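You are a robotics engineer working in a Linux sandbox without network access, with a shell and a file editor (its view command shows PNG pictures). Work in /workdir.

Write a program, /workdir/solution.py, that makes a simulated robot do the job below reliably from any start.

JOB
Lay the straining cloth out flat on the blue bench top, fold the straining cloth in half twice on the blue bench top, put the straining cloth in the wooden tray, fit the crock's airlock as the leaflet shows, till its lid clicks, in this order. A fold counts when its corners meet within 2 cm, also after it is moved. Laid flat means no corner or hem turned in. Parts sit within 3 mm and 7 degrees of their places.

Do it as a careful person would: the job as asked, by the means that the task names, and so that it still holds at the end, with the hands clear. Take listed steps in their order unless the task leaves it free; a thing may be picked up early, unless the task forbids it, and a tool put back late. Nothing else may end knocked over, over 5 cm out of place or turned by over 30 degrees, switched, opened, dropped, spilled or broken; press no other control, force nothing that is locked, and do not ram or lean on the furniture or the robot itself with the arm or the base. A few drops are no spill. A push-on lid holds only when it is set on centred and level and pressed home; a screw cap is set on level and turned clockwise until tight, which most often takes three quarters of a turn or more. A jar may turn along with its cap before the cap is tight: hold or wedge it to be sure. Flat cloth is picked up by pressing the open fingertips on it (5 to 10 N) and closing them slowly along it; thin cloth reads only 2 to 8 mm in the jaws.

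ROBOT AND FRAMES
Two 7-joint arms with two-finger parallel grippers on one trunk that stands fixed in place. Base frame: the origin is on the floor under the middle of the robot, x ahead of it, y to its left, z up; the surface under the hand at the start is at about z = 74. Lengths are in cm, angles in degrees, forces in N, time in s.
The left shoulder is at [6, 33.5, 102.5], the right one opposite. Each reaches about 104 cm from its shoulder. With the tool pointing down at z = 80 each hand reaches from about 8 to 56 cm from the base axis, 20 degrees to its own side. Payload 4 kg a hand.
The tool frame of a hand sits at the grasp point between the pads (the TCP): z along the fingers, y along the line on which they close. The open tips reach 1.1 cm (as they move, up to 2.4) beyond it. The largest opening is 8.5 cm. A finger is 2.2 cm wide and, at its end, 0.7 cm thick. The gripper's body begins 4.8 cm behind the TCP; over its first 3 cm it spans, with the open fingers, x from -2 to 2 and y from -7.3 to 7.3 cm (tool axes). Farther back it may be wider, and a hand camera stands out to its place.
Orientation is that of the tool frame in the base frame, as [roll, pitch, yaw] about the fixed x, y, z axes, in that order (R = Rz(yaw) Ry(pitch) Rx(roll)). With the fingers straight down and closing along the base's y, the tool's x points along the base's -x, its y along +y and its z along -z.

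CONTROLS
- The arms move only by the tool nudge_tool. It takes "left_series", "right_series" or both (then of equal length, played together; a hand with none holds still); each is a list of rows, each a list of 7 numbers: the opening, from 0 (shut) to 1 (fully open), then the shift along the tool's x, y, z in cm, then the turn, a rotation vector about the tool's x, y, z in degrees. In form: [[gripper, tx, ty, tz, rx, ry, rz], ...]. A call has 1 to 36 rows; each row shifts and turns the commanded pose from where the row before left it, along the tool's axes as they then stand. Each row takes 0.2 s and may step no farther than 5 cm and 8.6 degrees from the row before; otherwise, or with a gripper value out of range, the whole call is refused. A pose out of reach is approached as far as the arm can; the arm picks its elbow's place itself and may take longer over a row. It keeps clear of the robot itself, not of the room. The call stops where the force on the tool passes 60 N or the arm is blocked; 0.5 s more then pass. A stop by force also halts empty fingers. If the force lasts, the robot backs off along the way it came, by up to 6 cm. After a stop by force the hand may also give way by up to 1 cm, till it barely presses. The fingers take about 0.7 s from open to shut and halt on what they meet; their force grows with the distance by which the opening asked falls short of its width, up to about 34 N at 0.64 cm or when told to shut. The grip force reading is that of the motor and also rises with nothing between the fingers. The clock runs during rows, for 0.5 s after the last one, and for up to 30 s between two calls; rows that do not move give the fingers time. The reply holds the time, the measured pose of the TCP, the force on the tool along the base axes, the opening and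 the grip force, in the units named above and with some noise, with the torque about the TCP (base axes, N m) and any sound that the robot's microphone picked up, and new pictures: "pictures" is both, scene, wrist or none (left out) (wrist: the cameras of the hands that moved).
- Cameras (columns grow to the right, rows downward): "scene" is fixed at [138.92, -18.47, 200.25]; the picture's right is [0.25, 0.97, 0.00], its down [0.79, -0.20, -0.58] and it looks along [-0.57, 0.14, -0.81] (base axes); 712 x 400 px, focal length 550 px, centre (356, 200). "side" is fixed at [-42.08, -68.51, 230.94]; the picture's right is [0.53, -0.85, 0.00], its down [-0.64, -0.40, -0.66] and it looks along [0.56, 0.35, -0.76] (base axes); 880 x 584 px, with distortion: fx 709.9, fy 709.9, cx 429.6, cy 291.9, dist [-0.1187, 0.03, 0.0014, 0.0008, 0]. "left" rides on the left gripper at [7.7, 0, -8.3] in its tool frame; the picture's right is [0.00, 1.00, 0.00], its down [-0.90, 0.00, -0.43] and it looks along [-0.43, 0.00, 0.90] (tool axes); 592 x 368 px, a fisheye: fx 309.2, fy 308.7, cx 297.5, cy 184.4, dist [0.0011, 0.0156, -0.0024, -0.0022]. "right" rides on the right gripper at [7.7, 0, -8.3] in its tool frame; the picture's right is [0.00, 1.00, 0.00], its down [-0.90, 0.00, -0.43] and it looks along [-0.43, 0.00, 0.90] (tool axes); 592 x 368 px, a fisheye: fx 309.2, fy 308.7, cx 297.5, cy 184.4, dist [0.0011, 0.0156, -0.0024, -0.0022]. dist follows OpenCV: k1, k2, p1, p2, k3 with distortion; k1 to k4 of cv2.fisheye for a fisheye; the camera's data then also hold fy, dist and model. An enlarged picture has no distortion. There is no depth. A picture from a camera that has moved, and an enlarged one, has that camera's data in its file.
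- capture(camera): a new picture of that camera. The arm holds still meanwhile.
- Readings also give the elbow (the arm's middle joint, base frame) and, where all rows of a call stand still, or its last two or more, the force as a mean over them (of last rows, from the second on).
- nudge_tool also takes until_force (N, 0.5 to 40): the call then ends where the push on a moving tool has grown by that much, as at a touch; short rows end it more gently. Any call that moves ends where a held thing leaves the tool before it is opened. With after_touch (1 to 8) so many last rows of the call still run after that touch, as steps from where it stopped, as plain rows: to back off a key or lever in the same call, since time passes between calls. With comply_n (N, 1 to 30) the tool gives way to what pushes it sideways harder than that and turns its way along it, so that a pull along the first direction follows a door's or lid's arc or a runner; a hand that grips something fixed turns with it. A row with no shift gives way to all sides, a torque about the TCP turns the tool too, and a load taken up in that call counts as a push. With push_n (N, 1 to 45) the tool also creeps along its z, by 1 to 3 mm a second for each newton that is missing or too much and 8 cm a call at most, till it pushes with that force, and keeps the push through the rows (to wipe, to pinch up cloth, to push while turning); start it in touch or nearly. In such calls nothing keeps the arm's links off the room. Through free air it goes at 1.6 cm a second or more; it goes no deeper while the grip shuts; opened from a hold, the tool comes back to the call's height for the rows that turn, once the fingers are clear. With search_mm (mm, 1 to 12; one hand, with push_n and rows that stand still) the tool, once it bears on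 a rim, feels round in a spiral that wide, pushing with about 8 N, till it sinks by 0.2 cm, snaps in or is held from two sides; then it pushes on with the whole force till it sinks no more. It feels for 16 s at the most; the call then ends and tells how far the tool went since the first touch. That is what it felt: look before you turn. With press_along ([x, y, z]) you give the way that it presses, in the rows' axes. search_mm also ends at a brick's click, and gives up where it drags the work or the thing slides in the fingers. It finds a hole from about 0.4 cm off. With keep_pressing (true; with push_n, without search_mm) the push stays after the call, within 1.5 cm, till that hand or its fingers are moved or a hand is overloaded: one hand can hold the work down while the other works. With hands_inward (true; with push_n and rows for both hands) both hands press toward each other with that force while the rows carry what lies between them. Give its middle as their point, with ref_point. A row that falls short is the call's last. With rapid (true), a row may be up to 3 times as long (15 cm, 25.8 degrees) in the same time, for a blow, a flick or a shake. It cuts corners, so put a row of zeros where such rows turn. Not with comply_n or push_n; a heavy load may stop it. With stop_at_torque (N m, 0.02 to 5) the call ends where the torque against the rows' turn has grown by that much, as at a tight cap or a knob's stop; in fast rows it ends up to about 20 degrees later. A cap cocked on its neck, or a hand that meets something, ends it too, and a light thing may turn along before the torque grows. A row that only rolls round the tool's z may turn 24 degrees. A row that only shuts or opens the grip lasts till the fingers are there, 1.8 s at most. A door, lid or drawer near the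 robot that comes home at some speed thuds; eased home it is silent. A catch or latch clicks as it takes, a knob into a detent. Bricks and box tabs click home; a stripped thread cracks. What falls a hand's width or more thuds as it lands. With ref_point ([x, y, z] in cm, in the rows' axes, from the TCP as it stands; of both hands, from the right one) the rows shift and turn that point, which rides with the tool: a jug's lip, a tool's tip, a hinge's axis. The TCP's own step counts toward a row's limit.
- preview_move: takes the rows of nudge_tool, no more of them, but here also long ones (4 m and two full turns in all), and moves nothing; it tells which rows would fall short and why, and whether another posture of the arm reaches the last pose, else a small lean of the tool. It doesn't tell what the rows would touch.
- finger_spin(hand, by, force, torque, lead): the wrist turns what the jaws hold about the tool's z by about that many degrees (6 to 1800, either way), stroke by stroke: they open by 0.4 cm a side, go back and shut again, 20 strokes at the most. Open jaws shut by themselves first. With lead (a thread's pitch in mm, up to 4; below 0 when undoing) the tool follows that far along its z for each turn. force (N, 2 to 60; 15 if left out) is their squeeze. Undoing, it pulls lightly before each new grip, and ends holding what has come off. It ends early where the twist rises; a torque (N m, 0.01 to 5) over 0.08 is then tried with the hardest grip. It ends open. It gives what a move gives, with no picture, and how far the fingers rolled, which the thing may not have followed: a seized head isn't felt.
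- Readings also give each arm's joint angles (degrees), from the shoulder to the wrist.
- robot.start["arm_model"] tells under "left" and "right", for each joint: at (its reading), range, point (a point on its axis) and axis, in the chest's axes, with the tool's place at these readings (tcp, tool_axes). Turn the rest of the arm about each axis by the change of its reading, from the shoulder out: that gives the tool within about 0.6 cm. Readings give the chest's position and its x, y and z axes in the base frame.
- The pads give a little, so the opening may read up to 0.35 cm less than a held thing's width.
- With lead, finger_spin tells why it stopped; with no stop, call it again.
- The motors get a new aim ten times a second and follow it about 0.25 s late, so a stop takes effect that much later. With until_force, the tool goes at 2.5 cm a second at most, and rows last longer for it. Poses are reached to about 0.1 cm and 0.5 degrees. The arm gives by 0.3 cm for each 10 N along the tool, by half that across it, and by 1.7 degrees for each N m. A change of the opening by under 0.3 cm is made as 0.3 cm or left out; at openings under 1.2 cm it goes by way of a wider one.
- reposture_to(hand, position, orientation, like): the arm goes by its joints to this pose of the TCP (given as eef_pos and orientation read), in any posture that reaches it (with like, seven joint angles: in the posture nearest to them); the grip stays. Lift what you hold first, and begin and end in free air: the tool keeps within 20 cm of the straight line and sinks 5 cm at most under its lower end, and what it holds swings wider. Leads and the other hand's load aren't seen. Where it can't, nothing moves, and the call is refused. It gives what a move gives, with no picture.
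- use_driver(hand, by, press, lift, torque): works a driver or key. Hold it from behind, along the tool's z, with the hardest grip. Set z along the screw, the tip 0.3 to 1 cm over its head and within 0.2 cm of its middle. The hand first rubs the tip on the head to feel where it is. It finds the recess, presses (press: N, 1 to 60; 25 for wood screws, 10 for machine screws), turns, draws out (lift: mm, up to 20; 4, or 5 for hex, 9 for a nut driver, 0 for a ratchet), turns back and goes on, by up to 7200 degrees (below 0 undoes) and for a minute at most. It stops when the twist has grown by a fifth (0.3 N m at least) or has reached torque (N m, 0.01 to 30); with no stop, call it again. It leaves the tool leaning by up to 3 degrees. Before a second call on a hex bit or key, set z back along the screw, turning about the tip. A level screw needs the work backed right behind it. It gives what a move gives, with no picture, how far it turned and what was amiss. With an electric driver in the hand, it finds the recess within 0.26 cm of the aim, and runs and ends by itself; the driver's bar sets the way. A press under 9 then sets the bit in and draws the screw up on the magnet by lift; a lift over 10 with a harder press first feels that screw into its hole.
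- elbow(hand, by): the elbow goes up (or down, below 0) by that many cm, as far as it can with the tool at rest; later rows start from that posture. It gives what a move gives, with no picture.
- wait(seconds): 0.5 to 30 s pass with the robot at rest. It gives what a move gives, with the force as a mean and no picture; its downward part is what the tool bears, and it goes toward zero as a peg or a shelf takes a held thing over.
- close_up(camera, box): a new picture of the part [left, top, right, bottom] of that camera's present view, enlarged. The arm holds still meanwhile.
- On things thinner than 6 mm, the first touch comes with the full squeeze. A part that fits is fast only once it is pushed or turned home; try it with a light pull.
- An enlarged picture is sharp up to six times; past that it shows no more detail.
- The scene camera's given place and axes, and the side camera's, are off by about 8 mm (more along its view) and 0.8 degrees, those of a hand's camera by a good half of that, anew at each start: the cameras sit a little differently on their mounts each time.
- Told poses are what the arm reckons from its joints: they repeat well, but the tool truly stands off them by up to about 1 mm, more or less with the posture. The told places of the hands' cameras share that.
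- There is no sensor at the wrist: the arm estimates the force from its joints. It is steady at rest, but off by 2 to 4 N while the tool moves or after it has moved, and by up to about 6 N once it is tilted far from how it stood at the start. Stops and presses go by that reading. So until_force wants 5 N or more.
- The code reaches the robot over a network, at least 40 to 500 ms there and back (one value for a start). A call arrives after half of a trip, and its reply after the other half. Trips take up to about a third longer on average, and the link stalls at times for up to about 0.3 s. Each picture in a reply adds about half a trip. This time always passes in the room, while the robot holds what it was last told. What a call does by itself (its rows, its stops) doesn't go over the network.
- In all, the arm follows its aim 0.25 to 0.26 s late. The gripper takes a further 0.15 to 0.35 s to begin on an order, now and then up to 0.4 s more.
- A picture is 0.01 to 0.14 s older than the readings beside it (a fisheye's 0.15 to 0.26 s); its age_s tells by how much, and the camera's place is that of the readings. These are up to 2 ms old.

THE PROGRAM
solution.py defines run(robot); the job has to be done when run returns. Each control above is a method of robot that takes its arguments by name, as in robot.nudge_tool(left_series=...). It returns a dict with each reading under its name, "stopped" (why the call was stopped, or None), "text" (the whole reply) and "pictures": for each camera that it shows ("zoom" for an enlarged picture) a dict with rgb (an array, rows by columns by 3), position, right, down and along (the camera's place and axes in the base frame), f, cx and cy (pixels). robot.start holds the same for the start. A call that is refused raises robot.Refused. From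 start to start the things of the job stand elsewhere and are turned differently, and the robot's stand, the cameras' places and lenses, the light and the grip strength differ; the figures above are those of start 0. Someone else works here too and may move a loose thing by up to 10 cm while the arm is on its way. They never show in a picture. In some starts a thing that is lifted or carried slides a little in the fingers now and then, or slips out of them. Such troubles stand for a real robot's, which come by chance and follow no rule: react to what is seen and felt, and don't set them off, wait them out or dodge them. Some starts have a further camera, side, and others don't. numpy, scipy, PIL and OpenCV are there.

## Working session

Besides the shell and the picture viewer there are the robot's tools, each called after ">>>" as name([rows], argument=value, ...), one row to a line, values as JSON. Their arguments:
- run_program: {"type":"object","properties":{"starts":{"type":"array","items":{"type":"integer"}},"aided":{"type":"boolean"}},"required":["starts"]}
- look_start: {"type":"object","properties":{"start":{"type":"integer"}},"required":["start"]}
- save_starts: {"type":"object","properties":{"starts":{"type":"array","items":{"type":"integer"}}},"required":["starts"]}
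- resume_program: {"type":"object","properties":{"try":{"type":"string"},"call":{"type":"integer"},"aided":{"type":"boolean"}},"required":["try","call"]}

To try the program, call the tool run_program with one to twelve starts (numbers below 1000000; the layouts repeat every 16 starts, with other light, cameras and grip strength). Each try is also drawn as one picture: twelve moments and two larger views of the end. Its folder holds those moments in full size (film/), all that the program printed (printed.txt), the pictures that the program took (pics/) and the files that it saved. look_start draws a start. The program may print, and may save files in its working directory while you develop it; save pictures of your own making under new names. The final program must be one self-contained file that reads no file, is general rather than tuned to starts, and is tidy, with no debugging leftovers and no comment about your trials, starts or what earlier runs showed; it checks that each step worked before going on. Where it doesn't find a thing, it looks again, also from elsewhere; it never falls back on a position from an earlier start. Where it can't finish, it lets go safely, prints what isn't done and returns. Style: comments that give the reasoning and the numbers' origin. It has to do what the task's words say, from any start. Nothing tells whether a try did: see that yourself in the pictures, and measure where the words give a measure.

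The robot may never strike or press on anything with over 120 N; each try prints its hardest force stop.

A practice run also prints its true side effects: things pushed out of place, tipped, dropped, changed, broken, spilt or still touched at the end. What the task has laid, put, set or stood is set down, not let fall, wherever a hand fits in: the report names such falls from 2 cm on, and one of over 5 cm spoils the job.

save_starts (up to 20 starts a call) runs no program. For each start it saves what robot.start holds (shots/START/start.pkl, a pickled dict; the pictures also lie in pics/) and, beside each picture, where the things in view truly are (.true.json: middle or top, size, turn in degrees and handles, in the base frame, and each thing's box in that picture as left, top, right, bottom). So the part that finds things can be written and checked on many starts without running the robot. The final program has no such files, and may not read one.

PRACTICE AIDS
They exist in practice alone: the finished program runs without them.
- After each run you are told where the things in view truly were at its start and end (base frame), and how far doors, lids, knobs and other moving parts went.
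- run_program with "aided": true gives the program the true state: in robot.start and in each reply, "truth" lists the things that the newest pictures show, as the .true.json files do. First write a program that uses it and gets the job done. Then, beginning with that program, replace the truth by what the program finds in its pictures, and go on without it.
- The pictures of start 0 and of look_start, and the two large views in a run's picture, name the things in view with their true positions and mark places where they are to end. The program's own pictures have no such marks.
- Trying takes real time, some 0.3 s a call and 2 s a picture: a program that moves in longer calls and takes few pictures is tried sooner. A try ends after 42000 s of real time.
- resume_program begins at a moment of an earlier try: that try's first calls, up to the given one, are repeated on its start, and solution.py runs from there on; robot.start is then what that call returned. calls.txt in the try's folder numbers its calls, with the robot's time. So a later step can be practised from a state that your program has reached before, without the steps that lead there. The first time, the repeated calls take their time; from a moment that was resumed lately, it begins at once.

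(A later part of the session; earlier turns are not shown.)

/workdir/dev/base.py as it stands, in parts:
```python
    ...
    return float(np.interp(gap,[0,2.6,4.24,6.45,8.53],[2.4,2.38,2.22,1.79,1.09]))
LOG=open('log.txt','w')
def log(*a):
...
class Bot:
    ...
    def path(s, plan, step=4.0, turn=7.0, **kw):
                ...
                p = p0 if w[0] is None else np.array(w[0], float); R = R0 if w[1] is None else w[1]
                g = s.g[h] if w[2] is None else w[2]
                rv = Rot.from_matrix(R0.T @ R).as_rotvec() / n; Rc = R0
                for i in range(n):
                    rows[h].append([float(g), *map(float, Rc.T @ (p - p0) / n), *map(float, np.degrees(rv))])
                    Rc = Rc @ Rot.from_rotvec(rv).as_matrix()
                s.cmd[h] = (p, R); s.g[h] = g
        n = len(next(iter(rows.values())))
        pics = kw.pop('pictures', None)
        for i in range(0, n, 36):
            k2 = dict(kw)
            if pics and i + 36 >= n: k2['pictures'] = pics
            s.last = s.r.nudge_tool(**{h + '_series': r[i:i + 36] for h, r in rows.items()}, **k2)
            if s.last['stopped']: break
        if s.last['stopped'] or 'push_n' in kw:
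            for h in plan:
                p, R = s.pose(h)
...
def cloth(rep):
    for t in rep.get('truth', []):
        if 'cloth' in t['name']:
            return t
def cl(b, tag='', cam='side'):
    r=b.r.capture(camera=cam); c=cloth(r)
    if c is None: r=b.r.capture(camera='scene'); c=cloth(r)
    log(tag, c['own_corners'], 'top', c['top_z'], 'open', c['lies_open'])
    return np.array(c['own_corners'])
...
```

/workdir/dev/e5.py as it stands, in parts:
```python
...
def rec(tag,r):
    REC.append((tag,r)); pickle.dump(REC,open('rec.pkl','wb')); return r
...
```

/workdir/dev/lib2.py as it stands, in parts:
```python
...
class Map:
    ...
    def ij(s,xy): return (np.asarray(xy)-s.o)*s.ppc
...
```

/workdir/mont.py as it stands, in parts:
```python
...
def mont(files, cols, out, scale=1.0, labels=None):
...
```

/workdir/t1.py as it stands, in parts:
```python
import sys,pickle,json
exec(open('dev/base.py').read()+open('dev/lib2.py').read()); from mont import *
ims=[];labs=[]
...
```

View /workdir/v/a.png

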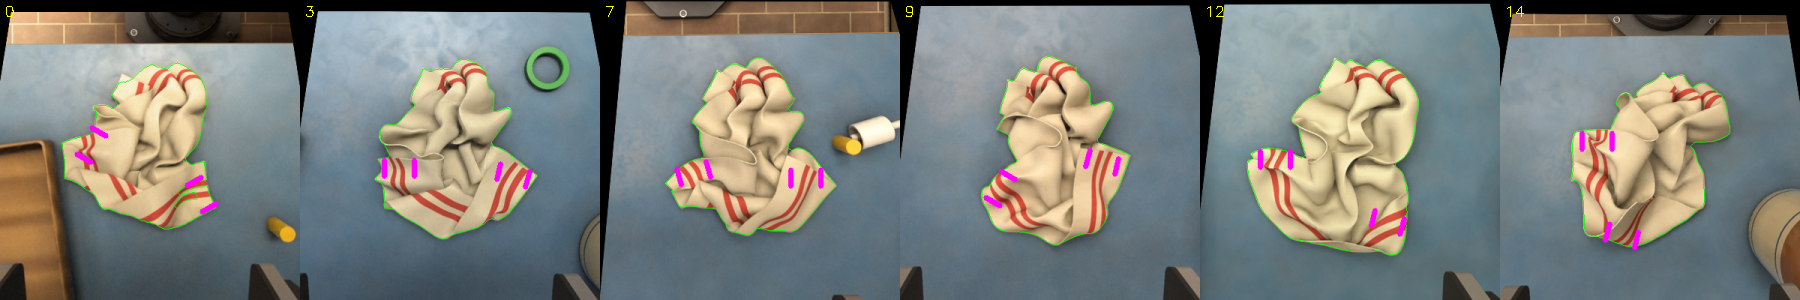

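>>> run_program(starts=[0,1,2,3,4,5,6,7,8,9,12,14], aided=true)

```text
start 0: the program ran to its end; ended at 138 s after 51 calls; force stops 0; side effects: none; picture: runs/006_start0/film.png
truly, at the start (base frame, cm): straining cloth middle [51.3, -13.0, 76.1], its own corners [[45.2, -5.8, 74.1], [41.4, -16.4, 74.7], [50.7, -24.7, 74.1], [53.1, -5.4, 75.2]], 23% lying open; blue bench top top [72.0, -9.9, 74.0], turned -90.0 degrees; wooden tray top [65.2, -36.8, 74.4], turned -82.0 degrees; cider crock middle [62.9, 17.5, 81.6], turned -142.0 degrees; green neck ring middle [42.8, 41.2, 74.5], turned -165.0 degrees; rubber bung middle [54.8, 31.9, 75.4], turned 72.0 degrees; airlock cup middle [47.1, 22.2, 77.5], turned 139.0 degrees; yellow float middle [61.8, 4.2, 76.0], turned -25.0 degrees; red airlock lid middle [57.8, 41.7, 75.1], turned 44.0 degrees; drilled block middle [45.5, 31.1, 75.5], turned -90.0 degrees; wooden tray middle [65.2, -36.8, 75.7], turned -82.0 degrees
truly, at the end (base frame, cm): straining cloth middle [63.0, -17.1, 74.3], its own corners [[46.0, 1.1, 74.1], [42.8, -32.5, 74.1], [81.3, -33.9, 74.1], [74.1, -3.8, 75.7]], 90% lying open; blue bench top top [72.0, -9.9, 74.0], turned -90.0 degrees; wooden tray top [65.4, -51.7, 74.4], turned -89.0 degrees; cider crock middle [62.9, 17.5, 81.6], turned -142.0 degrees; green neck ring middle [42.8, 41.2, 74.5], turned -165.0 degrees; rubber bung middle [54.8, 31.9, 75.4], turned 72.0 degrees; airlock cup middle [47.1, 22.2, 77.5], turned 139.0 degrees; yellow float middle [61.8, 4.2, 76.0], turned -25.0 degrees; red airlock lid middle [57.8, 41.7, 75.1], turned 44.0 degrees

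start 1: the program ran to its end; ended at 133 s after 55 calls; force stops 1, the hardest at 64 N; side effects: none; picture: runs/006_start1/film.png
truly, at the start (base frame, cm): straining cloth middle [52.8, -3.6, 75.9], its own corners [[45.9, 2.5, 74.1], [41.3, -6.2, 75.3], [51.2, -14.3, 74.3], [64.1, 1.9, 74.1]], 31% lying open; blue bench top top [67.0, 0.1, 74.0], turned -90.0 degrees; wooden tray top [57.0, -36.4, 74.4], turned -85.0 degrees; cider crock middle [70.9, 22.9, 81.6], turned -161.0 degrees; green neck ring middle [51.2, 27.7, 74.5], turned -45.0 degrees; rubber bung middle [59.1, 35.7, 75.4], turned -117.0 degrees; airlock cup middle [47.7, 14.1, 77.5], turned 168.0 degrees; yellow float middle [46.6, 36.5, 76.0], turned 124.0 degrees; red airlock lid middle [62.7, 49.5, 75.1], turned 82.0 degrees; drilled block middle [40.5, 41.1, 75.5], turned -90.0 degrees
truly, at the end (base frame, cm): straining cloth middle [52.2, -4.1, 75.7], its own corners [[44.9, 3.6, 74.1], [40.7, -4.9, 74.1], [49.2, -11.6, 77.1], [64.0, 1.0, 74.1]], 30% lying open; blue bench top top [67.0, 0.1, 74.0], turned -90.0 degrees; wooden tray top [57.2, -45.7, 74.4], turned -89.0 degrees; cider crock middle [70.9, 22.9, 81.6], turned -161.0 degrees; green neck ring middle [51.2, 27.7, 74.5], turned -45.0 degrees; rubber bung middle [59.1, 35.7, 75.4], turned -117.0 degrees; airlock cup middle [47.3, 14.5, 75.7], turned 128.0 degrees; yellow float middle [46.6, 36.5, 76.0], turned 124.0 degrees; red airlock lid middle [62.7, 49.5, 75.1], turned 82.0 degrees; drilled block middle [40.5, 41.1, 75.5], turned -90.0 degrees

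start 2: the program ran to its end; ended at 115 s after 45 calls; force stops 0; side effects: none; picture: runs/006_start2/film.png
truly, at the start (base frame, cm): straining cloth middle [54.4, -10.2, 76.0], its own corners [[45.7, -6.3, 74.1], [44.2, -15.3, 77.3], [58.0, -20.3, 74.1], [63.6, 2.7, 74.1]], 29% lying open; blue bench top top [72.0, -4.9, 74.0], turned -90.0 degrees; wooden tray top [60.4, -44.0, 74.4], turned -63.0 degrees; cider crock middle [74.3, 15.8, 81.6], turned 157.0 degrees; green neck ring middle [55.9, 20.1, 74.5], turned 99.0 degrees; rubber bung middle [60.6, 29.5, 75.4], turned -63.0 degrees; airlock cup middle [50.2, 14.8, 75.7], turned 83.0 degrees; yellow float middle [64.0, 35.2, 76.0], turned 131.0 degrees; red airlock lid middle [62.7, 42.4, 75.1], turned -14.0 degrees; drilled block middle [45.5, 36.1, 75.5], turned -90.0 degrees
truly, at the end (base frame, cm): straining cloth middle [59.2, -13.4, 74.2], its own corners [[76.9, 4.2, 75.5], [78.8, -26.7, 75.5], [41.6, -32.2, 74.1], [39.2, 2.3, 74.1]], 92% lying open; blue bench top top [72.0, -4.9, 74.0], turned -90.0 degrees; wooden tray top [60.6, -48.1, 74.4], turned -89.0 degrees; cider crock middle [74.3, 15.8, 81.6], turned 157.0 degrees; green neck ring middle [55.9, 20.1, 74.5], turned 99.0 degrees; rubber bung middle [60.6, 29.5, 75.4], turned -63.0 degrees; airlock cup middle [50.2, 14.8, 75.7], turned 83.0 degrees; yellow float middle [64.0, 35.2, 76.0], turned 131.0 degrees; red airlock lid middle [62.7, 42.4, 75.1], turned -14.0 degrees

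start 3: the program ran to its end; ended at 120 s after 43 calls; force stops 0; side effects: none; picture: runs/006_start3/film.png
truly, at the start (base frame, cm): straining cloth middle [57.8, -1.9, 76.2], its own corners [[50.2, 4.1, 74.1], [47.2, -5.3, 76.2], [59.1, -11.5, 74.1], [57.9, 4.8, 76.3]], 23% lying open; blue bench top top [72.0, -4.9, 74.0], turned -90.0 degrees; wooden tray top [62.3, -39.1, 74.4], turned -114.0 degrees; cider crock middle [71.4, 21.3, 81.6], turned -75.0 degrees; green neck ring middle [47.1, 11.1, 74.5], turned 108.0 degrees; rubber bung middle [60.1, 36.0, 75.4], turned -54.0 degrees; airlock cup middle [64.5, 46.6, 77.5], turned 21.0 degrees; yellow float middle [51.4, 26.3, 76.0], turned -74.0 degrees; red airlock lid middle [53.3, 46.1, 75.1], turned -59.0 degrees; wooden tray middle [62.3, -39.1, 75.7], turned -114.0 degrees; drilled block middle [45.5, 36.1, 75.5], turned -90.0 degrees
truly, at the end (base frame, cm): straining cloth middle [51.9, -10.4, 75.1], its own corners [[43.4, 3.7, 74.1], [46.3, -23.4, 75.0], [54.2, -25.7, 74.3], [48.0, 2.7, 77.3]], 31% lying open; blue bench top top [72.0, -4.9, 74.0], turned -90.0 degrees; wooden tray top [62.5, -46.9, 74.4], turned -90.0 degrees; cider crock middle [71.4, 21.3, 81.6], turned -75.0 degrees; green neck ring middle [47.1, 11.1, 74.5], turned 108.0 degrees; rubber bung middle [60.1, 36.0, 75.4], turned -54.0 degrees; airlock cup middle [64.5, 46.6, 77.5], turned 21.0 degrees; yellow float middle [51.4, 26.3, 76.0], turned -74.0 degrees; red airlock lid middle [53.3, 46.1, 75.1], turned -59.0 degrees; drilled block middle [45.5, 36.1, 75.5], turned -90.0 degrees

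start 4: the program ran to its end; ended at 124 s after 43 calls; force stops 0; side effects: none; picture: runs/006_start4/film.png
truly, at the start (base frame, cm): straining cloth middle [55.4, 0.8, 75.9], its own corners [[48.2, 7.1, 74.1], [43.9, -2.7, 75.1], [55.7, -9.5, 74.1], [66.9, 6.8, 74.1]], 29% lying open; blue bench top top [72.0, 0.1, 74.0], turned -90.0 degrees; wooden tray top [57.8, -32.9, 74.4], turned -94.0 degrees; cider crock middle [73.3, 20.7, 81.6], turned 149.0 degrees; green neck ring middle [50.2, 16.3, 74.5], turned -139.0 degrees; rubber bung middle [69.1, 45.4, 75.4], turned -175.0 degrees; airlock cup middle [59.9, 31.8, 77.5], turned -69.0 degrees; yellow float middle [58.6, 25.2, 76.0], turned -151.0 degrees; red airlock lid middle [56.1, 43.5, 75.1], turned -17.0 degrees; drilled block middle [45.5, 41.1, 75.5], turned -90.0 degrees; wooden tray middle [57.8, -32.9, 75.7], turned -94.0 degrees
truly, at the end (base frame, cm): straining cloth middle [51.6, -7.3, 74.7], its own corners [[38.9, 4.6, 74.1], [49.7, -20.2, 74.2], [57.3, -21.8, 74.3], [48.9, 7.0, 74.4]], 37% lying open; blue bench top top [72.0, 0.1, 74.0], turned -90.0 degrees; wooden tray top [57.9, -43.3, 74.4], turned -89.0 degrees; cider crock middle [73.3, 20.7, 81.6], turned 149.0 degrees; green neck ring middle [50.2, 16.3, 74.5], turned -139.0 degrees; rubber bung middle [69.1, 45.4, 75.4], turned -175.0 degrees; airlock cup middle [59.9, 31.8, 77.5], turned -69.0 degrees; yellow float middle [58.6, 25.2, 76.0], turned -151.0 degrees; red airlock lid middle [56.1, 43.5, 75.1], turned -17.0 degrees; drilled block middle [45.5, 41.1, 75.5], turned -90.0 degrees

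start 5: the program ran to its end; ended at 168 s after 59 calls; force stops 0; side effects: none; picture: runs/006_start5/film.png
truly, at the start (base frame, cm): straining cloth middle [53.7, -0.9, 75.8], its own corners [[45.0, 3.2, 74.1], [43.0, -6.2, 76.1], [56.5, -12.4, 74.1], [65.0, 12.4, 74.1]], 32% lying open; blue bench top top [72.0, 0.1, 74.0], turned -90.0 degrees; wooden tray top [58.2, -33.1, 74.4], turned -102.0 degrees; cider crock middle [69.8, 44.1, 81.6], turned 91.0 degrees; green neck ring middle [49.8, 29.3, 74.5], turned 175.0 degrees; rubber bung middle [58.3, 52.4, 75.4], turned 16.0 degrees; airlock cup middle [66.3, 14.4, 77.5], turned 80.0 degrees; yellow float middle [69.4, 24.7, 76.0], turned 40.0 degrees; red airlock lid middle [52.3, 22.2, 75.1], turned -99.0 degrees; drilled block middle [45.5, 41.1, 75.5], turned -90.0 degrees; wooden tray middle [58.2, -33.1, 75.7], turned -102.0 degrees
truly, at the end (base frame, cm): straining cloth middle [70.4, -11.7, 74.4], its own corners [[79.2, 6.0, 74.1], [51.6, 0.4, 74.1], [67.3, -33.7, 76.5], [63.3, -23.0, 74.1]], 62% lying open; blue bench top top [72.0, 0.1, 74.0], turned -90.0 degrees; wooden tray top [58.0, -46.7, 74.4], turned -91.0 degrees; cider crock middle [69.8, 44.1, 81.6], turned 91.0 degrees; green neck ring middle [49.8, 29.3, 74.5], turned 175.0 degrees; rubber bung middle [58.3, 52.4, 75.4], turned 16.0 degrees; airlock cup middle [65.2, 8.3, 75.7], turned -65.0 degrees; yellow float middle [69.4, 24.7, 76.0], turned 40.0 degrees; red airlock lid middle [52.3, 22.2, 75.1], turned -99.0 degrees; airlock leaflet middle [90.2, 30.7, 87.3], turned -96.0 degrees; wooden tray middle [58.0, -46.7, 75.7], turned -91.0 degrees

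start 6: the program ran to its end; ended at 118 s after 44 calls; force stops 0; side effects: none; picture: runs/006_start6/film.png
truly, at the start (base frame, cm): straining cloth middle [53.9, -1.6, 76.0], its own corners [[45.5, 1.9, 74.1], [44.0, -8.4, 75.9], [57.1, -10.2, 74.2], [64.2, 11.7, 74.1]], 28% lying open; blue bench top top [67.0, 0.1, 74.0], turned -90.0 degrees; wooden tray top [58.8, -30.5, 74.4], turned -84.0 degrees; cider crock middle [63.5, 31.7, 81.6], turned -44.0 degrees; green neck ring middle [36.4, 32.9, 74.5], turned -104.0 degrees; rubber bung middle [34.9, 20.5, 75.4], turned 149.0 degrees; airlock cup middle [44.6, 32.6, 77.5], turned 96.0 degrees; yellow float middle [37.0, 25.7, 76.0], turned -63.0 degrees; red airlock lid middle [47.3, 14.7, 75.1], turned 80.0 degrees; wooden tray middle [58.8, -30.5, 75.7], turned -84.0 degrees; drilled block middle [40.5, 41.1, 75.5], turned -90.0 degrees
truly, at the end (base frame, cm): straining cloth middle [44.4, 0.1, 75.1], its own corners [[45.7, 11.9, 74.1], [29.8, 1.1, 66.8], [57.7, -11.2, 74.1], [34.4, 5.0, 74.6]], 34% lying open; blue bench top top [67.0, 0.1, 74.0], turned -90.0 degrees; wooden tray top [59.0, -42.4, 74.4], turned -89.0 degrees; cider crock middle [63.5, 31.7, 81.6], turned -44.0 degrees; green neck ring middle [36.4, 32.9, 74.5], turned -104.0 degrees; rubber bung middle [34.9, 20.5, 75.4], turned 149.0 degrees; airlock cup middle [44.6, 32.6, 77.5], turned 96.0 degrees; yellow float middle [37.0, 25.7, 76.0], turned -63.0 degrees; red airlock lid middle [47.3, 14.7, 75.1], turned 80.0 degrees; drilled block middle [40.5, 41.1, 75.5], turned -90.0 degrees

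start 7: the program ran to its end; ended at 146 s after 55 calls; force stops 0; side effects: none; picture: runs/006_start7/film.png
truly, at the start (base frame, cm): straining cloth middle [58.1, 9.5, 76.1], its own corners [[50.3, 13.6, 74.1], [47.1, 5.1, 75.0], [62.4, -2.1, 74.1], [58.1, 13.5, 77.2]], 24% lying open; blue bench top top [77.0, 5.1, 74.0], turned -90.0 degrees; wooden tray top [70.4, -31.6, 74.4], turned -63.0 degrees; cider crock middle [70.5, 38.8, 81.6], turned -137.0 degrees; green neck ring middle [56.1, 38.1, 74.5], turned 173.0 degrees; rubber bung middle [54.9, 57.5, 75.4], turned 16.0 degrees; airlock cup middle [55.3, 25.8, 75.7], turned -164.0 degrees; yellow float middle [57.1, 21.6, 76.0], turned 119.0 degrees; red airlock lid middle [67.2, 55.2, 75.1], turned -23.0 degrees; drilled block middle [50.5, 46.1, 75.5], turned -90.0 degrees
truly, at the end (base frame, cm): straining cloth middle [57.0, 9.2, 75.5], its own corners [[50.0, 13.8, 74.1], [46.0, 5.6, 75.0], [61.5, -4.4, 74.5], [55.7, 14.6, 74.2]], 27% lying open; blue bench top top [77.0, 5.1, 74.0], turned -90.0 degrees; wooden tray top [70.4, -31.6, 74.4], turned -63.0 degrees; cider crock middle [70.5, 38.8, 81.6], turned -137.0 degrees; green neck ring middle [56.1, 38.1, 74.5], turned 173.0 degrees; rubber bung middle [54.9, 57.5, 75.4], turned 16.0 degrees; airlock cup middle [55.3, 25.8, 75.7], turned -164.0 degrees; yellow float middle [57.1, 21.6, 76.0], turned 119.0 degrees; red airlock lid middle [67.2, 55.2, 75.1], turned -23.0 degrees; drilled block middle [50.5, 46.1, 75.5], turned -90.0 degrees; airlock leaflet middle [93.9, 39.8, 87.3], turned -78.0 degrees

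start 8: the program ran to its end; ended at 112 s after 44 calls; force stops 1, the hardest at 66 N; side effects: none; picture: runs/006_start8/film.png
truly, at the start (base frame, cm): straining cloth middle [58.8, -7.7, 75.9], its own corners [[52.9, 0.0, 74.1], [48.4, -9.8, 74.9], [57.3, -18.0, 74.1], [75.3, -3.1, 74.1]], 28% lying open; blue bench top top [72.0, -9.9, 74.0], turned -90.0 degrees; wooden tray top [68.0, -46.7, 74.4], turned -108.0 degrees; cider crock middle [66.0, 16.4, 81.6], turned 154.0 degrees; green neck ring middle [51.3, 13.7, 74.5], turned 17.0 degrees; rubber bung middle [48.4, 3.2, 75.4], turned -113.0 degrees; airlock cup middle [56.6, 29.8, 77.5], turned 3.0 degrees; yellow float middle [60.9, 45.1, 76.0], turned 26.0 degrees; red airlock lid middle [72.8, 36.0, 75.1], turned 43.0 degrees; drilled block middle [45.5, 31.1, 75.5], turned -90.0 degrees
truly, at the end (base frame, cm): straining cloth middle [57.1, -34.3, 74.6], its own corners [[35.3, -43.5, 75.1], [45.6, -32.6, 74.1], [73.4, -40.1, 74.5], [48.5, -35.5, 74.1]], 31% lying open; blue bench top top [72.0, -9.9, 74.0], turned -90.0 degrees; wooden tray top [68.1, -53.8, 74.4], turned -90.0 degrees; cider crock middle [66.0, 16.4, 81.6], turned 154.0 degrees; green neck ring middle [51.3, 13.7, 74.5], turned 17.0 degrees; rubber bung middle [48.4, 3.2, 75.4], turned -113.0 degrees; airlock cup middle [56.6, 29.8, 77.5], turned 3.0 degrees; yellow float middle [60.9, 45.1, 76.0], turned 26.0 degrees; red airlock lid middle [72.8, 36.0, 75.1], turned 43.0 degrees; wooden tray middle [68.1, -53.8, 75.7], turned -90.0 degrees; drilled block middle [45.5, 31.1, 75.5], turned -90.0 degrees

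start 9: the program ran to its end; ended at 116 s after 41 calls; force stops 0; side effects: none; picture: runs/006_start9/film.png
truly, at the start (base frame, cm): straining cloth middle [62.7, -8.9, 75.9], its own corners [[54.6, -5.9, 74.1], [53.5, -15.1, 75.2], [69.6, -15.1, 74.1], [62.3, -5.8, 77.5]], 25% lying open; blue bench top top [72.0, -9.9, 74.0], turned -90.0 degrees; wooden tray top [64.2, -51.4, 74.4], turned -71.0 degrees; cider crock middle [73.4, 18.1, 81.6], turned 141.0 degrees; green neck ring middle [61.3, 39.7, 74.5], turned -101.0 degrees; rubber bung middle [56.4, 29.4, 75.4], turned -124.0 degrees; airlock cup middle [72.1, 35.0, 77.5], turned -158.0 degrees; yellow float middle [40.8, 22.2, 76.0], turned 87.0 degrees; red airlock lid middle [60.4, 19.6, 75.1], turned -32.0 degrees; drilled block middle [45.5, 31.1, 75.5], turned -90.0 degrees
truly, at the end (base frame, cm): straining cloth middle [63.9, -11.8, 74.3], its own corners [[47.8, 7.3, 74.1], [43.1, -25.2, 74.1], [77.6, -29.1, 74.1], [75.2, -4.2, 74.5]], 89% lying open; blue bench top top [72.0, -9.9, 74.0], turned -90.0 degrees; wooden tray top [64.2, -51.4, 74.4], turned -71.0 degrees; cider crock middle [77.3, 25.6, 81.6], turned 145.0 degrees; green neck ring middle [61.3, 39.7, 74.5], turned -101.0 degrees; rubber bung middle [56.4, 29.4, 75.4], turned -124.0 degrees; airlock cup middle [72.1, 35.0, 77.5], turned -158.0 degrees; yellow float middle [40.8, 22.2, 76.0], turned 87.0 degrees; red airlock lid middle [60.4, 19.6, 75.1], turned -32.0 degrees; drilled block middle [45.5, 31.1, 75.5], turned -90.0 degrees

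start 12: the program ran to its end; ended at 133 s after 45 calls; force stops 0; side effects: none; picture: runs/006_start12/film.png
truly, at the start (base frame, cm): straining cloth middle [65.4, -8.4, 76.0], its own corners [[58.0, -1.4, 74.1], [53.0, -10.4, 75.5], [65.7, -21.6, 74.1], [77.4, -1.4, 74.1]], 29% lying open; blue bench top top [77.0, -9.9, 74.0], turned -90.0 degrees; wooden tray top [73.8, -43.1, 74.4], turned -89.0 degrees; cider crock middle [72.3, 18.3, 81.6], turned -85.0 degrees; green neck ring middle [58.4, 27.7, 74.5], turned -6.0 degrees; rubber bung middle [59.2, 17.2, 75.4], turned 114.0 degrees; airlock cup middle [71.9, 37.9, 77.5], turned 16.0 degrees; yellow float middle [47.8, 37.1, 76.0], turned 102.0 degrees; red airlock lid middle [60.5, 44.2, 75.1], turned 139.0 degrees; drilled block middle [50.5, 31.1, 75.5], turned -90.0 degrees
truly, at the end (base frame, cm): straining cloth middle [76.0, -16.7, 74.8], its own corners [[68.1, -5.5, 74.4], [79.3, -19.3, 74.5], [83.6, -14.5, 75.0], [69.0, -2.2, 76.0]], 26% lying open; blue bench top top [77.0, -9.9, 74.0], turned -90.0 degrees; wooden tray top [74.0, -45.7, 74.4], turned -89.0 degrees; cider crock middle [72.3, 18.3, 81.6], turned -85.0 degrees; green neck ring middle [58.4, 27.7, 74.5], turned -6.0 degrees; rubber bung middle [59.2, 17.2, 75.4], turned 114.0 degrees; airlock cup middle [71.9, 37.9, 77.5], turned 16.0 degrees; yellow float middle [47.8, 37.1, 76.0], turned 102.0 degrees; red airlock lid middle [60.5, 44.2, 75.1], turned 139.0 degrees; drilled block middle [50.5, 31.1, 75.5], turned -90.0 degrees; wooden tray middle [74.0, -45.7, 75.7], turned -89.0 degrees

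start 14: the program ran to its end; ended at 161 s after 61 calls; force stops 0; side effects: none; picture: runs/006_start14/film.png
truly, at the start (base frame, cm): straining cloth middle [58.0, -6.4, 76.0], its own corners [[55.2, 2.0, 74.1], [47.2, -4.5, 74.3], [55.0, -16.2, 74.1], [63.0, -7.8, 80.3]], 24% lying open; blue bench top top [77.0, -4.9, 74.0], turned -90.0 degrees; wooden tray top [70.7, -47.9, 74.4], turned -100.0 degrees; cider crock middle [68.7, 12.4, 81.6], turned 54.0 degrees; green neck ring middle [67.8, 36.2, 74.5], turned -94.0 degrees; rubber bung middle [49.8, 49.2, 75.4], turned -130.0 degrees; airlock cup middle [50.2, 23.8, 77.5], turned -27.0 degrees; yellow float middle [68.2, 42.7, 76.0], turned 22.0 degrees; red airlock lid middle [62.8, 27.1, 75.1], turned 17.0 degrees; drilled block middle [50.5, 36.1, 75.5], turned -90.0 degrees
truly, at the end (base frame, cm): straining cloth middle [84.5, -19.7, 75.5], its own corners [[88.0, -2.6, 74.1], [78.5, -26.4, 77.7], [88.2, -28.5, 74.1], [84.2, -7.8, 75.5]], 27% lying open; blue bench top top [77.0, -4.9, 74.0], turned -90.0 degrees; wooden tray top [71.0, -51.6, 74.4], turned -90.0 degrees; cider crock middle [68.7, 12.4, 81.6], turned 54.0 degrees; green neck ring middle [67.8, 36.2, 74.5], turned -94.0 degrees; rubber bung middle [49.8, 49.2, 75.4], turned -130.0 degrees; airlock cup middle [50.2, 23.8, 77.5], turned -27.0 degrees; yellow float middle [68.2, 42.7, 76.0], turned 22.0 degrees; red airlock lid middle [62.8, 27.1, 75.1], turned 17.0 degrees; wooden tray middle [71.0, -51.6, 75.7], turned -90.0 degrees; airlock leaflet middle [94.6, 30.4, 87.3], turned -89.0 degrees
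```

```bash
cd /workdir; cat > show.py <<'E'
import sys,pickle,glob
exec(open('dev/base.py').read().replace("open('log.txt','w')","None")+open('dev/lib2.py').read()); from mont import *
run=sys.argv[1]; tags=sys.argv[2].split(','); half=float(sys.argv[3]); px=int(sys.argv[4]); cols=int(sys.argv[5])
ims=[];labs=[]
ds=sorted(glob.glob('runs/%s_*'%run),key=lambda d:int(d.split('start')[1].split('_')[0]))
for tag in tags:
  for d in ds:
    try: R=dict(pickle.load(open(d+'/rec.pkl','rb')))
    except Exception: R={}
    labs.append(d.split('start')[1]+' '+tag)
    if tag not in R: ims.append(np.zeros((px,px,3),np.uint8)); continue
    r=R[tag]; t=cloth(r); M=Map(list(r['pictures'].values())[0],t['centre'],half,ppc=px/2/half); im=M.im[:,:,::-1].copy()
    for i,q in enumerate(t['own_corners']): cv2.circle(im,M.ij(q[:2])[::-1].astype(int),2,[(255,0,255),(255,0,0),(0,160,0),(0,0,0)][i],-1)
    ims.append(im)
mont(ims,cols,'v/a.png',1,labs)
E
for s in 0 1 2 3 4 5 6 7 8 9 12 14; do echo == $s $(grep -hE "^(variant|gaps|tilt|FOLD)" runs/006_start$s/log.txt | cut -c1-60) $(grep -h LOOK runs/006_start$s/log.txt | awk '{print $2,$4,$NF}'); done; python3 show.py 006 pass1,pass2,fold1 25 300 6
```

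```text
== 0 variant (3.0, 2.3, 1.0) 0 gaps [0.41, 0.0] gaps [0.2, 0.2] tilt 25 w 26.89968165364529 gaps [0.0, 0.2] FOLD1 [-28.1 4.9 -1.6] [-38.5 1.4 0. ] heap 26.3 0.23 heap 46.4 0.25 pass1 90.0 0.85 pass2 119.3 0.9 fold1 137.1 0.9
== 1 variant (2.2, 1.9, 0.8) 0 gaps [0.0, 0.28] gaps [0.0, 0.4] gaps [0.0, 0.24] gaps [0.0, 0.2] FOLD1 [-19.1 2.6 0. ] [-8.5 6.7 -3. ] heap 22.3 0.31 heap 47.6 0.31 heap 64.6 0.3 pass1 86.4 0.29 pass2 112.4 0.3 fold1 132.8 0.3
== 2 variant (3.8, 2.7, 1.0) 0 gaps [0.27, 0.21] tilt 23 w 25.481525373439865 gaps [0.17, 0.23] tilt 25 w 21.927975607961635 FOLD1 [37.7 1.9 1.4] [37.2 5.5 1.4] heap 22.8 0.29 pass1 64.4 0.84 pass2 101.3 0.92 fold1 115.0 0.92
== 3 variant (3.0, 2.3, 1.0) 1 gaps [0.24, 0.28] tilt 21 w 26.220546255647797 gaps [0.17, 0.0] FOLD1 [-4.6 1. -3.2] [-7.9 2.3 0.7] heap 23.5 0.23 pass1 64.2 0.76 pass2 89.1 0.74 fold1 119.5 0.31
== 4 variant (2.2, 1.9, 0.8) 1 gaps [0.29, 0.24] tilt 19 w 24.3101574203296 gaps [0.0, 0.0] FOLD1 [-10. -2.4 -0.3] [-7.6 1.6 -0.1] heap 23.9 0.29 pass1 65.8 0.72 pass2 94.2 0.72 fold1 123.6 0.37
== 5 variant (3.8, 2.7, 1.0) 1 gaps [0.04, 0.0] gaps [0.15, 0.0] gaps [0.6, 0.2] tilt 17 w 32.0 gaps [0.0, 0.0] FOLD1 [15.9 29. 0. ] [-15.7 34.1 -2.4] heap 28.1 0.32 heap 52.5 0.34 heap 77.1 0.31 pass1 120.9 0.61 pass2 141.6 0.62 fold1 167.1 0.62
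== 6 variant (3.0, 2.3, 1.0) 2 gaps [0.2, 0.25] tilt 15 w 25.179748550873605 gaps [0.15, 0.0] FOLD1 [11.3 6.9 -0.5] [-27.9 12.3 -7.3] heap 22.4 0.28 pass1 64.4 0.62 pass2 86.3 0.63 fold1 118.1 0.34
== 7 variant (2.2, 1.9, 0.8) 2 gaps [0.0, 0.0] gaps [0.0, 0.0] gaps [0.0, 0.16] gaps [0.0, 0.0] FOLD1 [-5.7 -0.8 -0.1] [-15.5 10. 0.5] heap 26.7 0.24 heap 51.5 0.24 heap 68.3 0.24 pass1 103.6 0.27 pass2 129.6 0.27 fold1 145.0 0.27
== 8 variant (3.8, 2.7, 1.0) 2 gaps [0.12, 0.24] tilt 25 w 32.0 gaps [0.0, 0.0] FOLD1 [-13.2 -8. 1. ] [-27.8 7.5 -0.4] heap 22.4 0.28 pass1 69.2 0.31 pass2 93.5 0.31 fold1 111.8 0.31
== 9 variant (3.0, 2.3, 1.0) 0 gaps [0.24, 0.43] tilt 21 w 22.140686339826573 gaps [0.24, 0.0] FOLD1 [-27.4 11.5 -0.4] [-34.5 3.9 0. ] heap 15.3 0.25 pass1 59.2 0.9 pass2 89.1 0.87 fold1 114.9 0.89
== 12 variant (3.0, 2.3, 1.0) 1 gaps [0.29, 0.24] tilt 31 w 21.350199422731517 gaps [0.55, 0.19] tilt 35 w 16.262678807464535 FOLD1 [-0.9 -3.3 -1.6] [-4.3 -4.8 -0.5] heap 23.4 0.29 pass1 63.2 0.74 pass2 95.0 0.45 fold1 132.8 0.26
== 14 variant (3.8, 2.7, 1.0) 1 gaps [0.0, 0.36] gaps [0.0, 0.29] gaps [0.16, 0.29] tilt 39 w 20.760027345862852 gaps [0.16, 0.32] tilt 43 w 18.244412110819308 FOLD1 [ 3.8 5.2 -1.4] [-9.7 2.1 3.6] heap 22.6 0.24 heap 45.3 0.25 heap 70.2 0.25 pass1 109.8 0.24 pass2 137.8 0.27 fold1 161.2 0.27
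```

View /workdir/v/a.png

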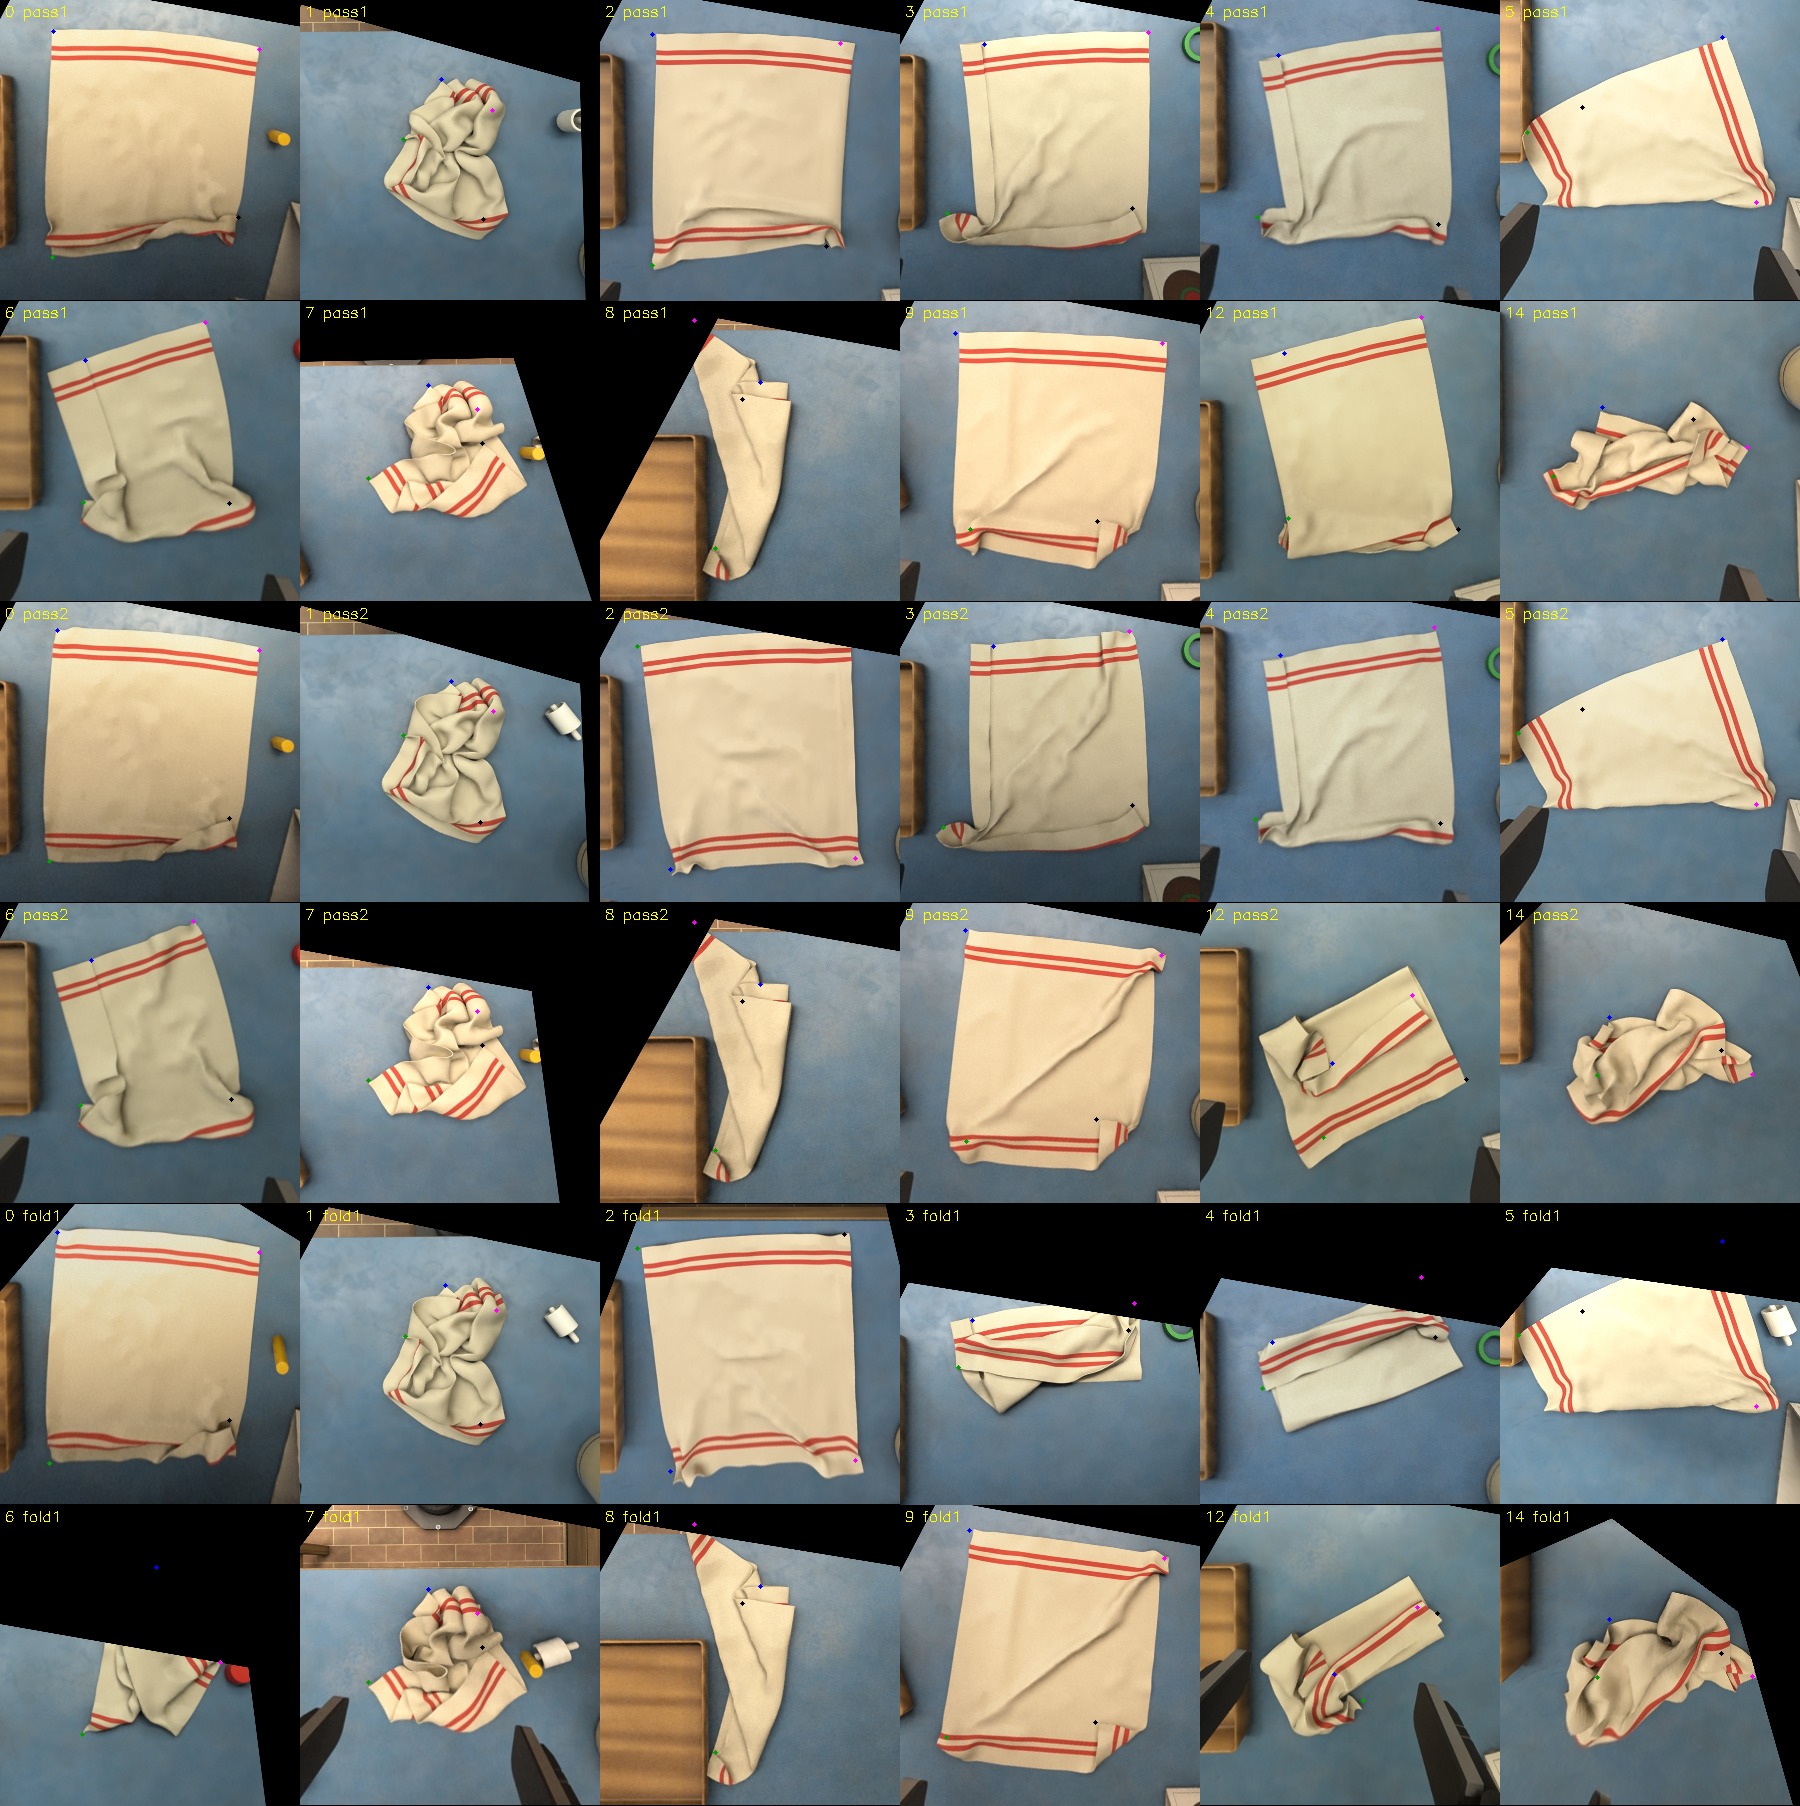

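```bash
cd /workdir; for s in 0 1 2 7 9; do echo == $s; grep -E "^(shut|gaps|left|right)" runs/006_start$s/log.txt | sed -e 's/\[-*1[78][0-9], /[/' | cut -c1-125; done; python3 - <<'E'
import pickle
R=dict(pickle.load(open('runs/006_start0/rec.pkl','rb')))
E
grep -n "" runs/006_start0/calls.txt | sed -n 28,40p | cut -c1-150
```

```text
== 0
left 1.4483859176798426 [ 59.87392166 -12.09285179] 0 10
right 0.2081943675976094 [ 50.72436902 -21.08563385] 0 0
shut l t 36.9 [60.83, -12.15, 76.71] [10, 180] F [-0.4, 0.3, 6.9] gap 0.77 19.8 
shut r t 36.9 [50.79, -20.96, 76.67] [0, 180] F [-0.8, 2.5, 8.0] gap 0.0 27.6 
gaps [0.41, 0.0]
left 1.0567869923425541 [58.71249069 -7.18007454] 75 0
right 0.8120842448167582 [ 50.32778043 -23.57758452] 15 30
shut l t 63.3 [58.58, -7.41, 76.59] [0, -105] F [-0.4, -0.1, 7.4] gap 0.36 5.4 
shut r t 63.3 [50.16, -23.61, 76.79] [30, -165] F [-3.4, 2.4, 6.8] gap 0.32 4.3 
gaps [0.2, 0.2]
shut l t 111.5 [47.01, -2.04, 76.72] [30, 175] F [-1.1, -1.1, 6.4] gap 0.88 7.8 
shut r t 111.5 [44.66, -28.89, 76.75] [30, 175] F [-2.3, 1.8, 8.4] gap 0.2 12.9 
gaps [0.0, 0.2]
shut l t 126.1 [45.48, -1.27, 90.92] [40, 175] F [-1.9, -2.1, 0.7] gap 2.99 0.2 
shut r t 126.1 [42.96, -30.09, 93.6] [40, 174] F [-3.6, 3.3, 1.4] gap 3.04 0.1 
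== 1
left 0.697833198097602 [63.40321881  2.94075125] 90 0
right 0.12788917352594936 [ 52.94082109 -10.80511425] 15 0
shut l t 38.9 [60.05, 8.9, 76.42] [0, -105] F [-2.1, -0.6, 7.1] gap 0.0 24.6 
shut r t 38.9 [53.47, -9.29, 76.73] [0, -170] F [-1.3, 0.3, 7.4] gap 0.28 8.0 
gaps [0.0, 0.28]
left 1.0911011139023998 [63.65199752  2.88440923] 75 0
right 0.3276656842745281 [ 52.59285979 -10.57775169] -15 0
shut l t 57.7 [60.25, 8.95, 77.22] [0, -132] F [1.0, -0.4, 1.2] gap 0.0 21.9 
shut r t 57.7 [53.04, -9.7, 76.81] [0, 160] F [-2.0, -1.5, 8.6] gap 0.44 29.2 
gaps [0.0, 0.4]
left 2.171576267477948 [62.85073487  2.88770468] 60 0
right 1.4829256403829063 [ 52.77656679 -10.59900205] 0 0
shut l t 77.8 [59.79, 8.41, 76.41] [0, -155] F [0.0, 1.3, 7.8] gap 0.0 24.2 
shut r t 77.8 [53.05, -9.82, 76.74] [0, 175] F [-1.1, 0.8, 8.1] gap 0.48 3.8 
gaps [0.0, 0.24]
shut l t 104.9 [42.6, 10.46, 76.61] [30, 114] F [-0.4, 1.4, 6.6] gap 0.0 23.8 
shut r t 104.9 [42.99, -2.37, 76.91] [30, 143] F [0.4, -0.5, 7.3] gap 0.2 16.7 
gaps [0.0, 0.2]
shut l t 122.0 [38.92, 3.32, 76.92] [43, 112] F [14.8, 24.7, 6.9] gap 0.0 24.8 
shut r t 122.0 [41.19, -2.24, 76.64] [41, 141] F [-11.6, -24.6, 8.5] gap 0.0 24.2 
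== 2
left 0.5732925235272984 [61.14902624 -0.17629117] 120 0
right 0.7468337311318709 [ 59.25064272 -16.75511045] -120 0
shut l t 37.7 [61.32, -0.23, 76.56] [-1, -60] F [2.4, 3.2, 6.2] gap 0.27 9.7 
shut r t 37.7 [59.29, -16.67, 76.6] [-1, 60] F [-0.7, -0.7, 5.1] gap 0.21 42.6 
gaps [0.27, 0.21]
shut l t 80.8 [44.82, -3.48, 76.76] [30, 177] F [-1.8, 1.7, 7.7] gap 0.27 5.7 
shut r t 80.8 [43.89, -25.39, 76.77] [30, 177] F [0.2, 1.5, 7.3] gap 0.32 15.2 
gaps [0.17, 0.23]
shut l t 106.2 [38.93, -0.28, 91.52] [40, -176] F [-2.0, 0.1, 0.5] gap 3.89 0.0 
shut r t 106.2 [41.74, -28.98, 94.66] [38, -176] F [1.1, 2.2, -0.4] gap 3.84 0.1 
== 7
left 0.44631048012288305 [62.87872047 17.48458406] 0 0
right 1.078730587816974 [60.88700569  2.17960288] 15 0
shut l t 35.8 [37.78, 10.19, 81.21] [0, 128] F [-0.4, 0.7, 1.6] gap 0.0 21.6 
shut r t 35.8 [47.22, -7.92, 79.48] [0, -118] F [1.3, -0.1, -0.7] gap 0.0 22.5 
gaps [0.0, 0.0]
left 0.43639280286775817 [62.2462827  16.65716588] 0 0
right 0.8248585392807444 [61.54185932  1.94033911] 15 0
shut l t 59.9 [64.22, 10.81, 83.12] [0, 139] F [1.6, 0.9, 1.9] gap 0.0 24.2 
shut r t 59.9 [46.72, 11.95, 80.57] [0, -132] F [-0.4, -0.4, -1.1] gap 0.0 24.3 
gaps [0.0, 0.0]
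left 0.5330268264246187 [62.15819763 16.3400613 ] 0 0
right 0.900981153481234 [61.53048418  2.23930332] 15 0
shut l t 90.2 [65.27, 19.5, 76.42] [1, 142] F [9.8, 17.3, 6.3] gap 0.0 24.4 
shut r t 90.2 [58.06, 11.52, 72.91] [3, -131] F [-9.6, -16.1, 7.0] gap 8.76 2.0 
gaps [0.0, 0.16]
shut l t 117.9 [48.43, 13.11, 83.49] [30, 154] F [2.8, 27.8, -0.2] gap 0.0 23.7 
shut r t 117.9 [47.61, 5.29, 84.17] [31, 156] F [-2.8, -23.7, 2.2] gap 0.0 22.0 
gaps [0.0, 0.0]
shut l t 137.8 [49.92, 21.42, 83.04] [0, -141] F [0.0, 0.5, 1.0] gap 0.0 21.9 
shut r t 137.8 [58.76, 2.08, 82.07] [4, 117] F [0.9, 0.3, 2.8] gap 0.0 24.5 
== 9
left 0.21621845138791862 [64.31459825 -1.90740257] -15 0
right 0.9933846959101573 [ 67.89375071 -15.80166597] -120 0
shut l t 31.6 [64.41, -2.07, 76.73] [0, 165] F [-0.5, -0.8, 7.8] gap 0.53 6.3 
shut r t 31.6 [68.0, -15.74, 76.69] [0, 60] F [-0.7, -0.8, 7.9] gap 0.48 7.9 
gaps [0.24, 0.43]
shut l t 79.3 [46.1, 3.75, 76.74] [30, 178] F [0.7, 0.3, 6.7] gap 0.24 30.3 
shut r t 79.3 [44.63, -22.92, 76.77] [30, 178] F [0.0, -0.4, 6.8] gap 0.0 12.1 
gaps [0.24, 0.0]
shut l t 99.6 [46.03, 4.09, 82.42] [40, 172] F [1.6, -0.7, -1.5] gap 0.0 22.4 
shut r t 99.6 [42.88, -20.58, 86.56] [40, 172] F [-0.2, 0.2, 0.8] gap 0.0 24.3 
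28:28 74.1 s nudge_tool
29:29 76.9 s nudge_tool
30:30 81.8 s nudge_tool
31:31 85.2 s nudge_tool
32:32 88.0 s nudge_tool
33:33 90.0 s nudge_tool
34:34 90.3 s close_up
35:35 93.3 s nudge_tool
36:36 97.9 s nudge_tool
37:37 111.5 s nudge_tool
38:38 112.8 s nudge_tool
39:39 115.7 s nudge_tool
40:40 118.1 s nudge_tool
```

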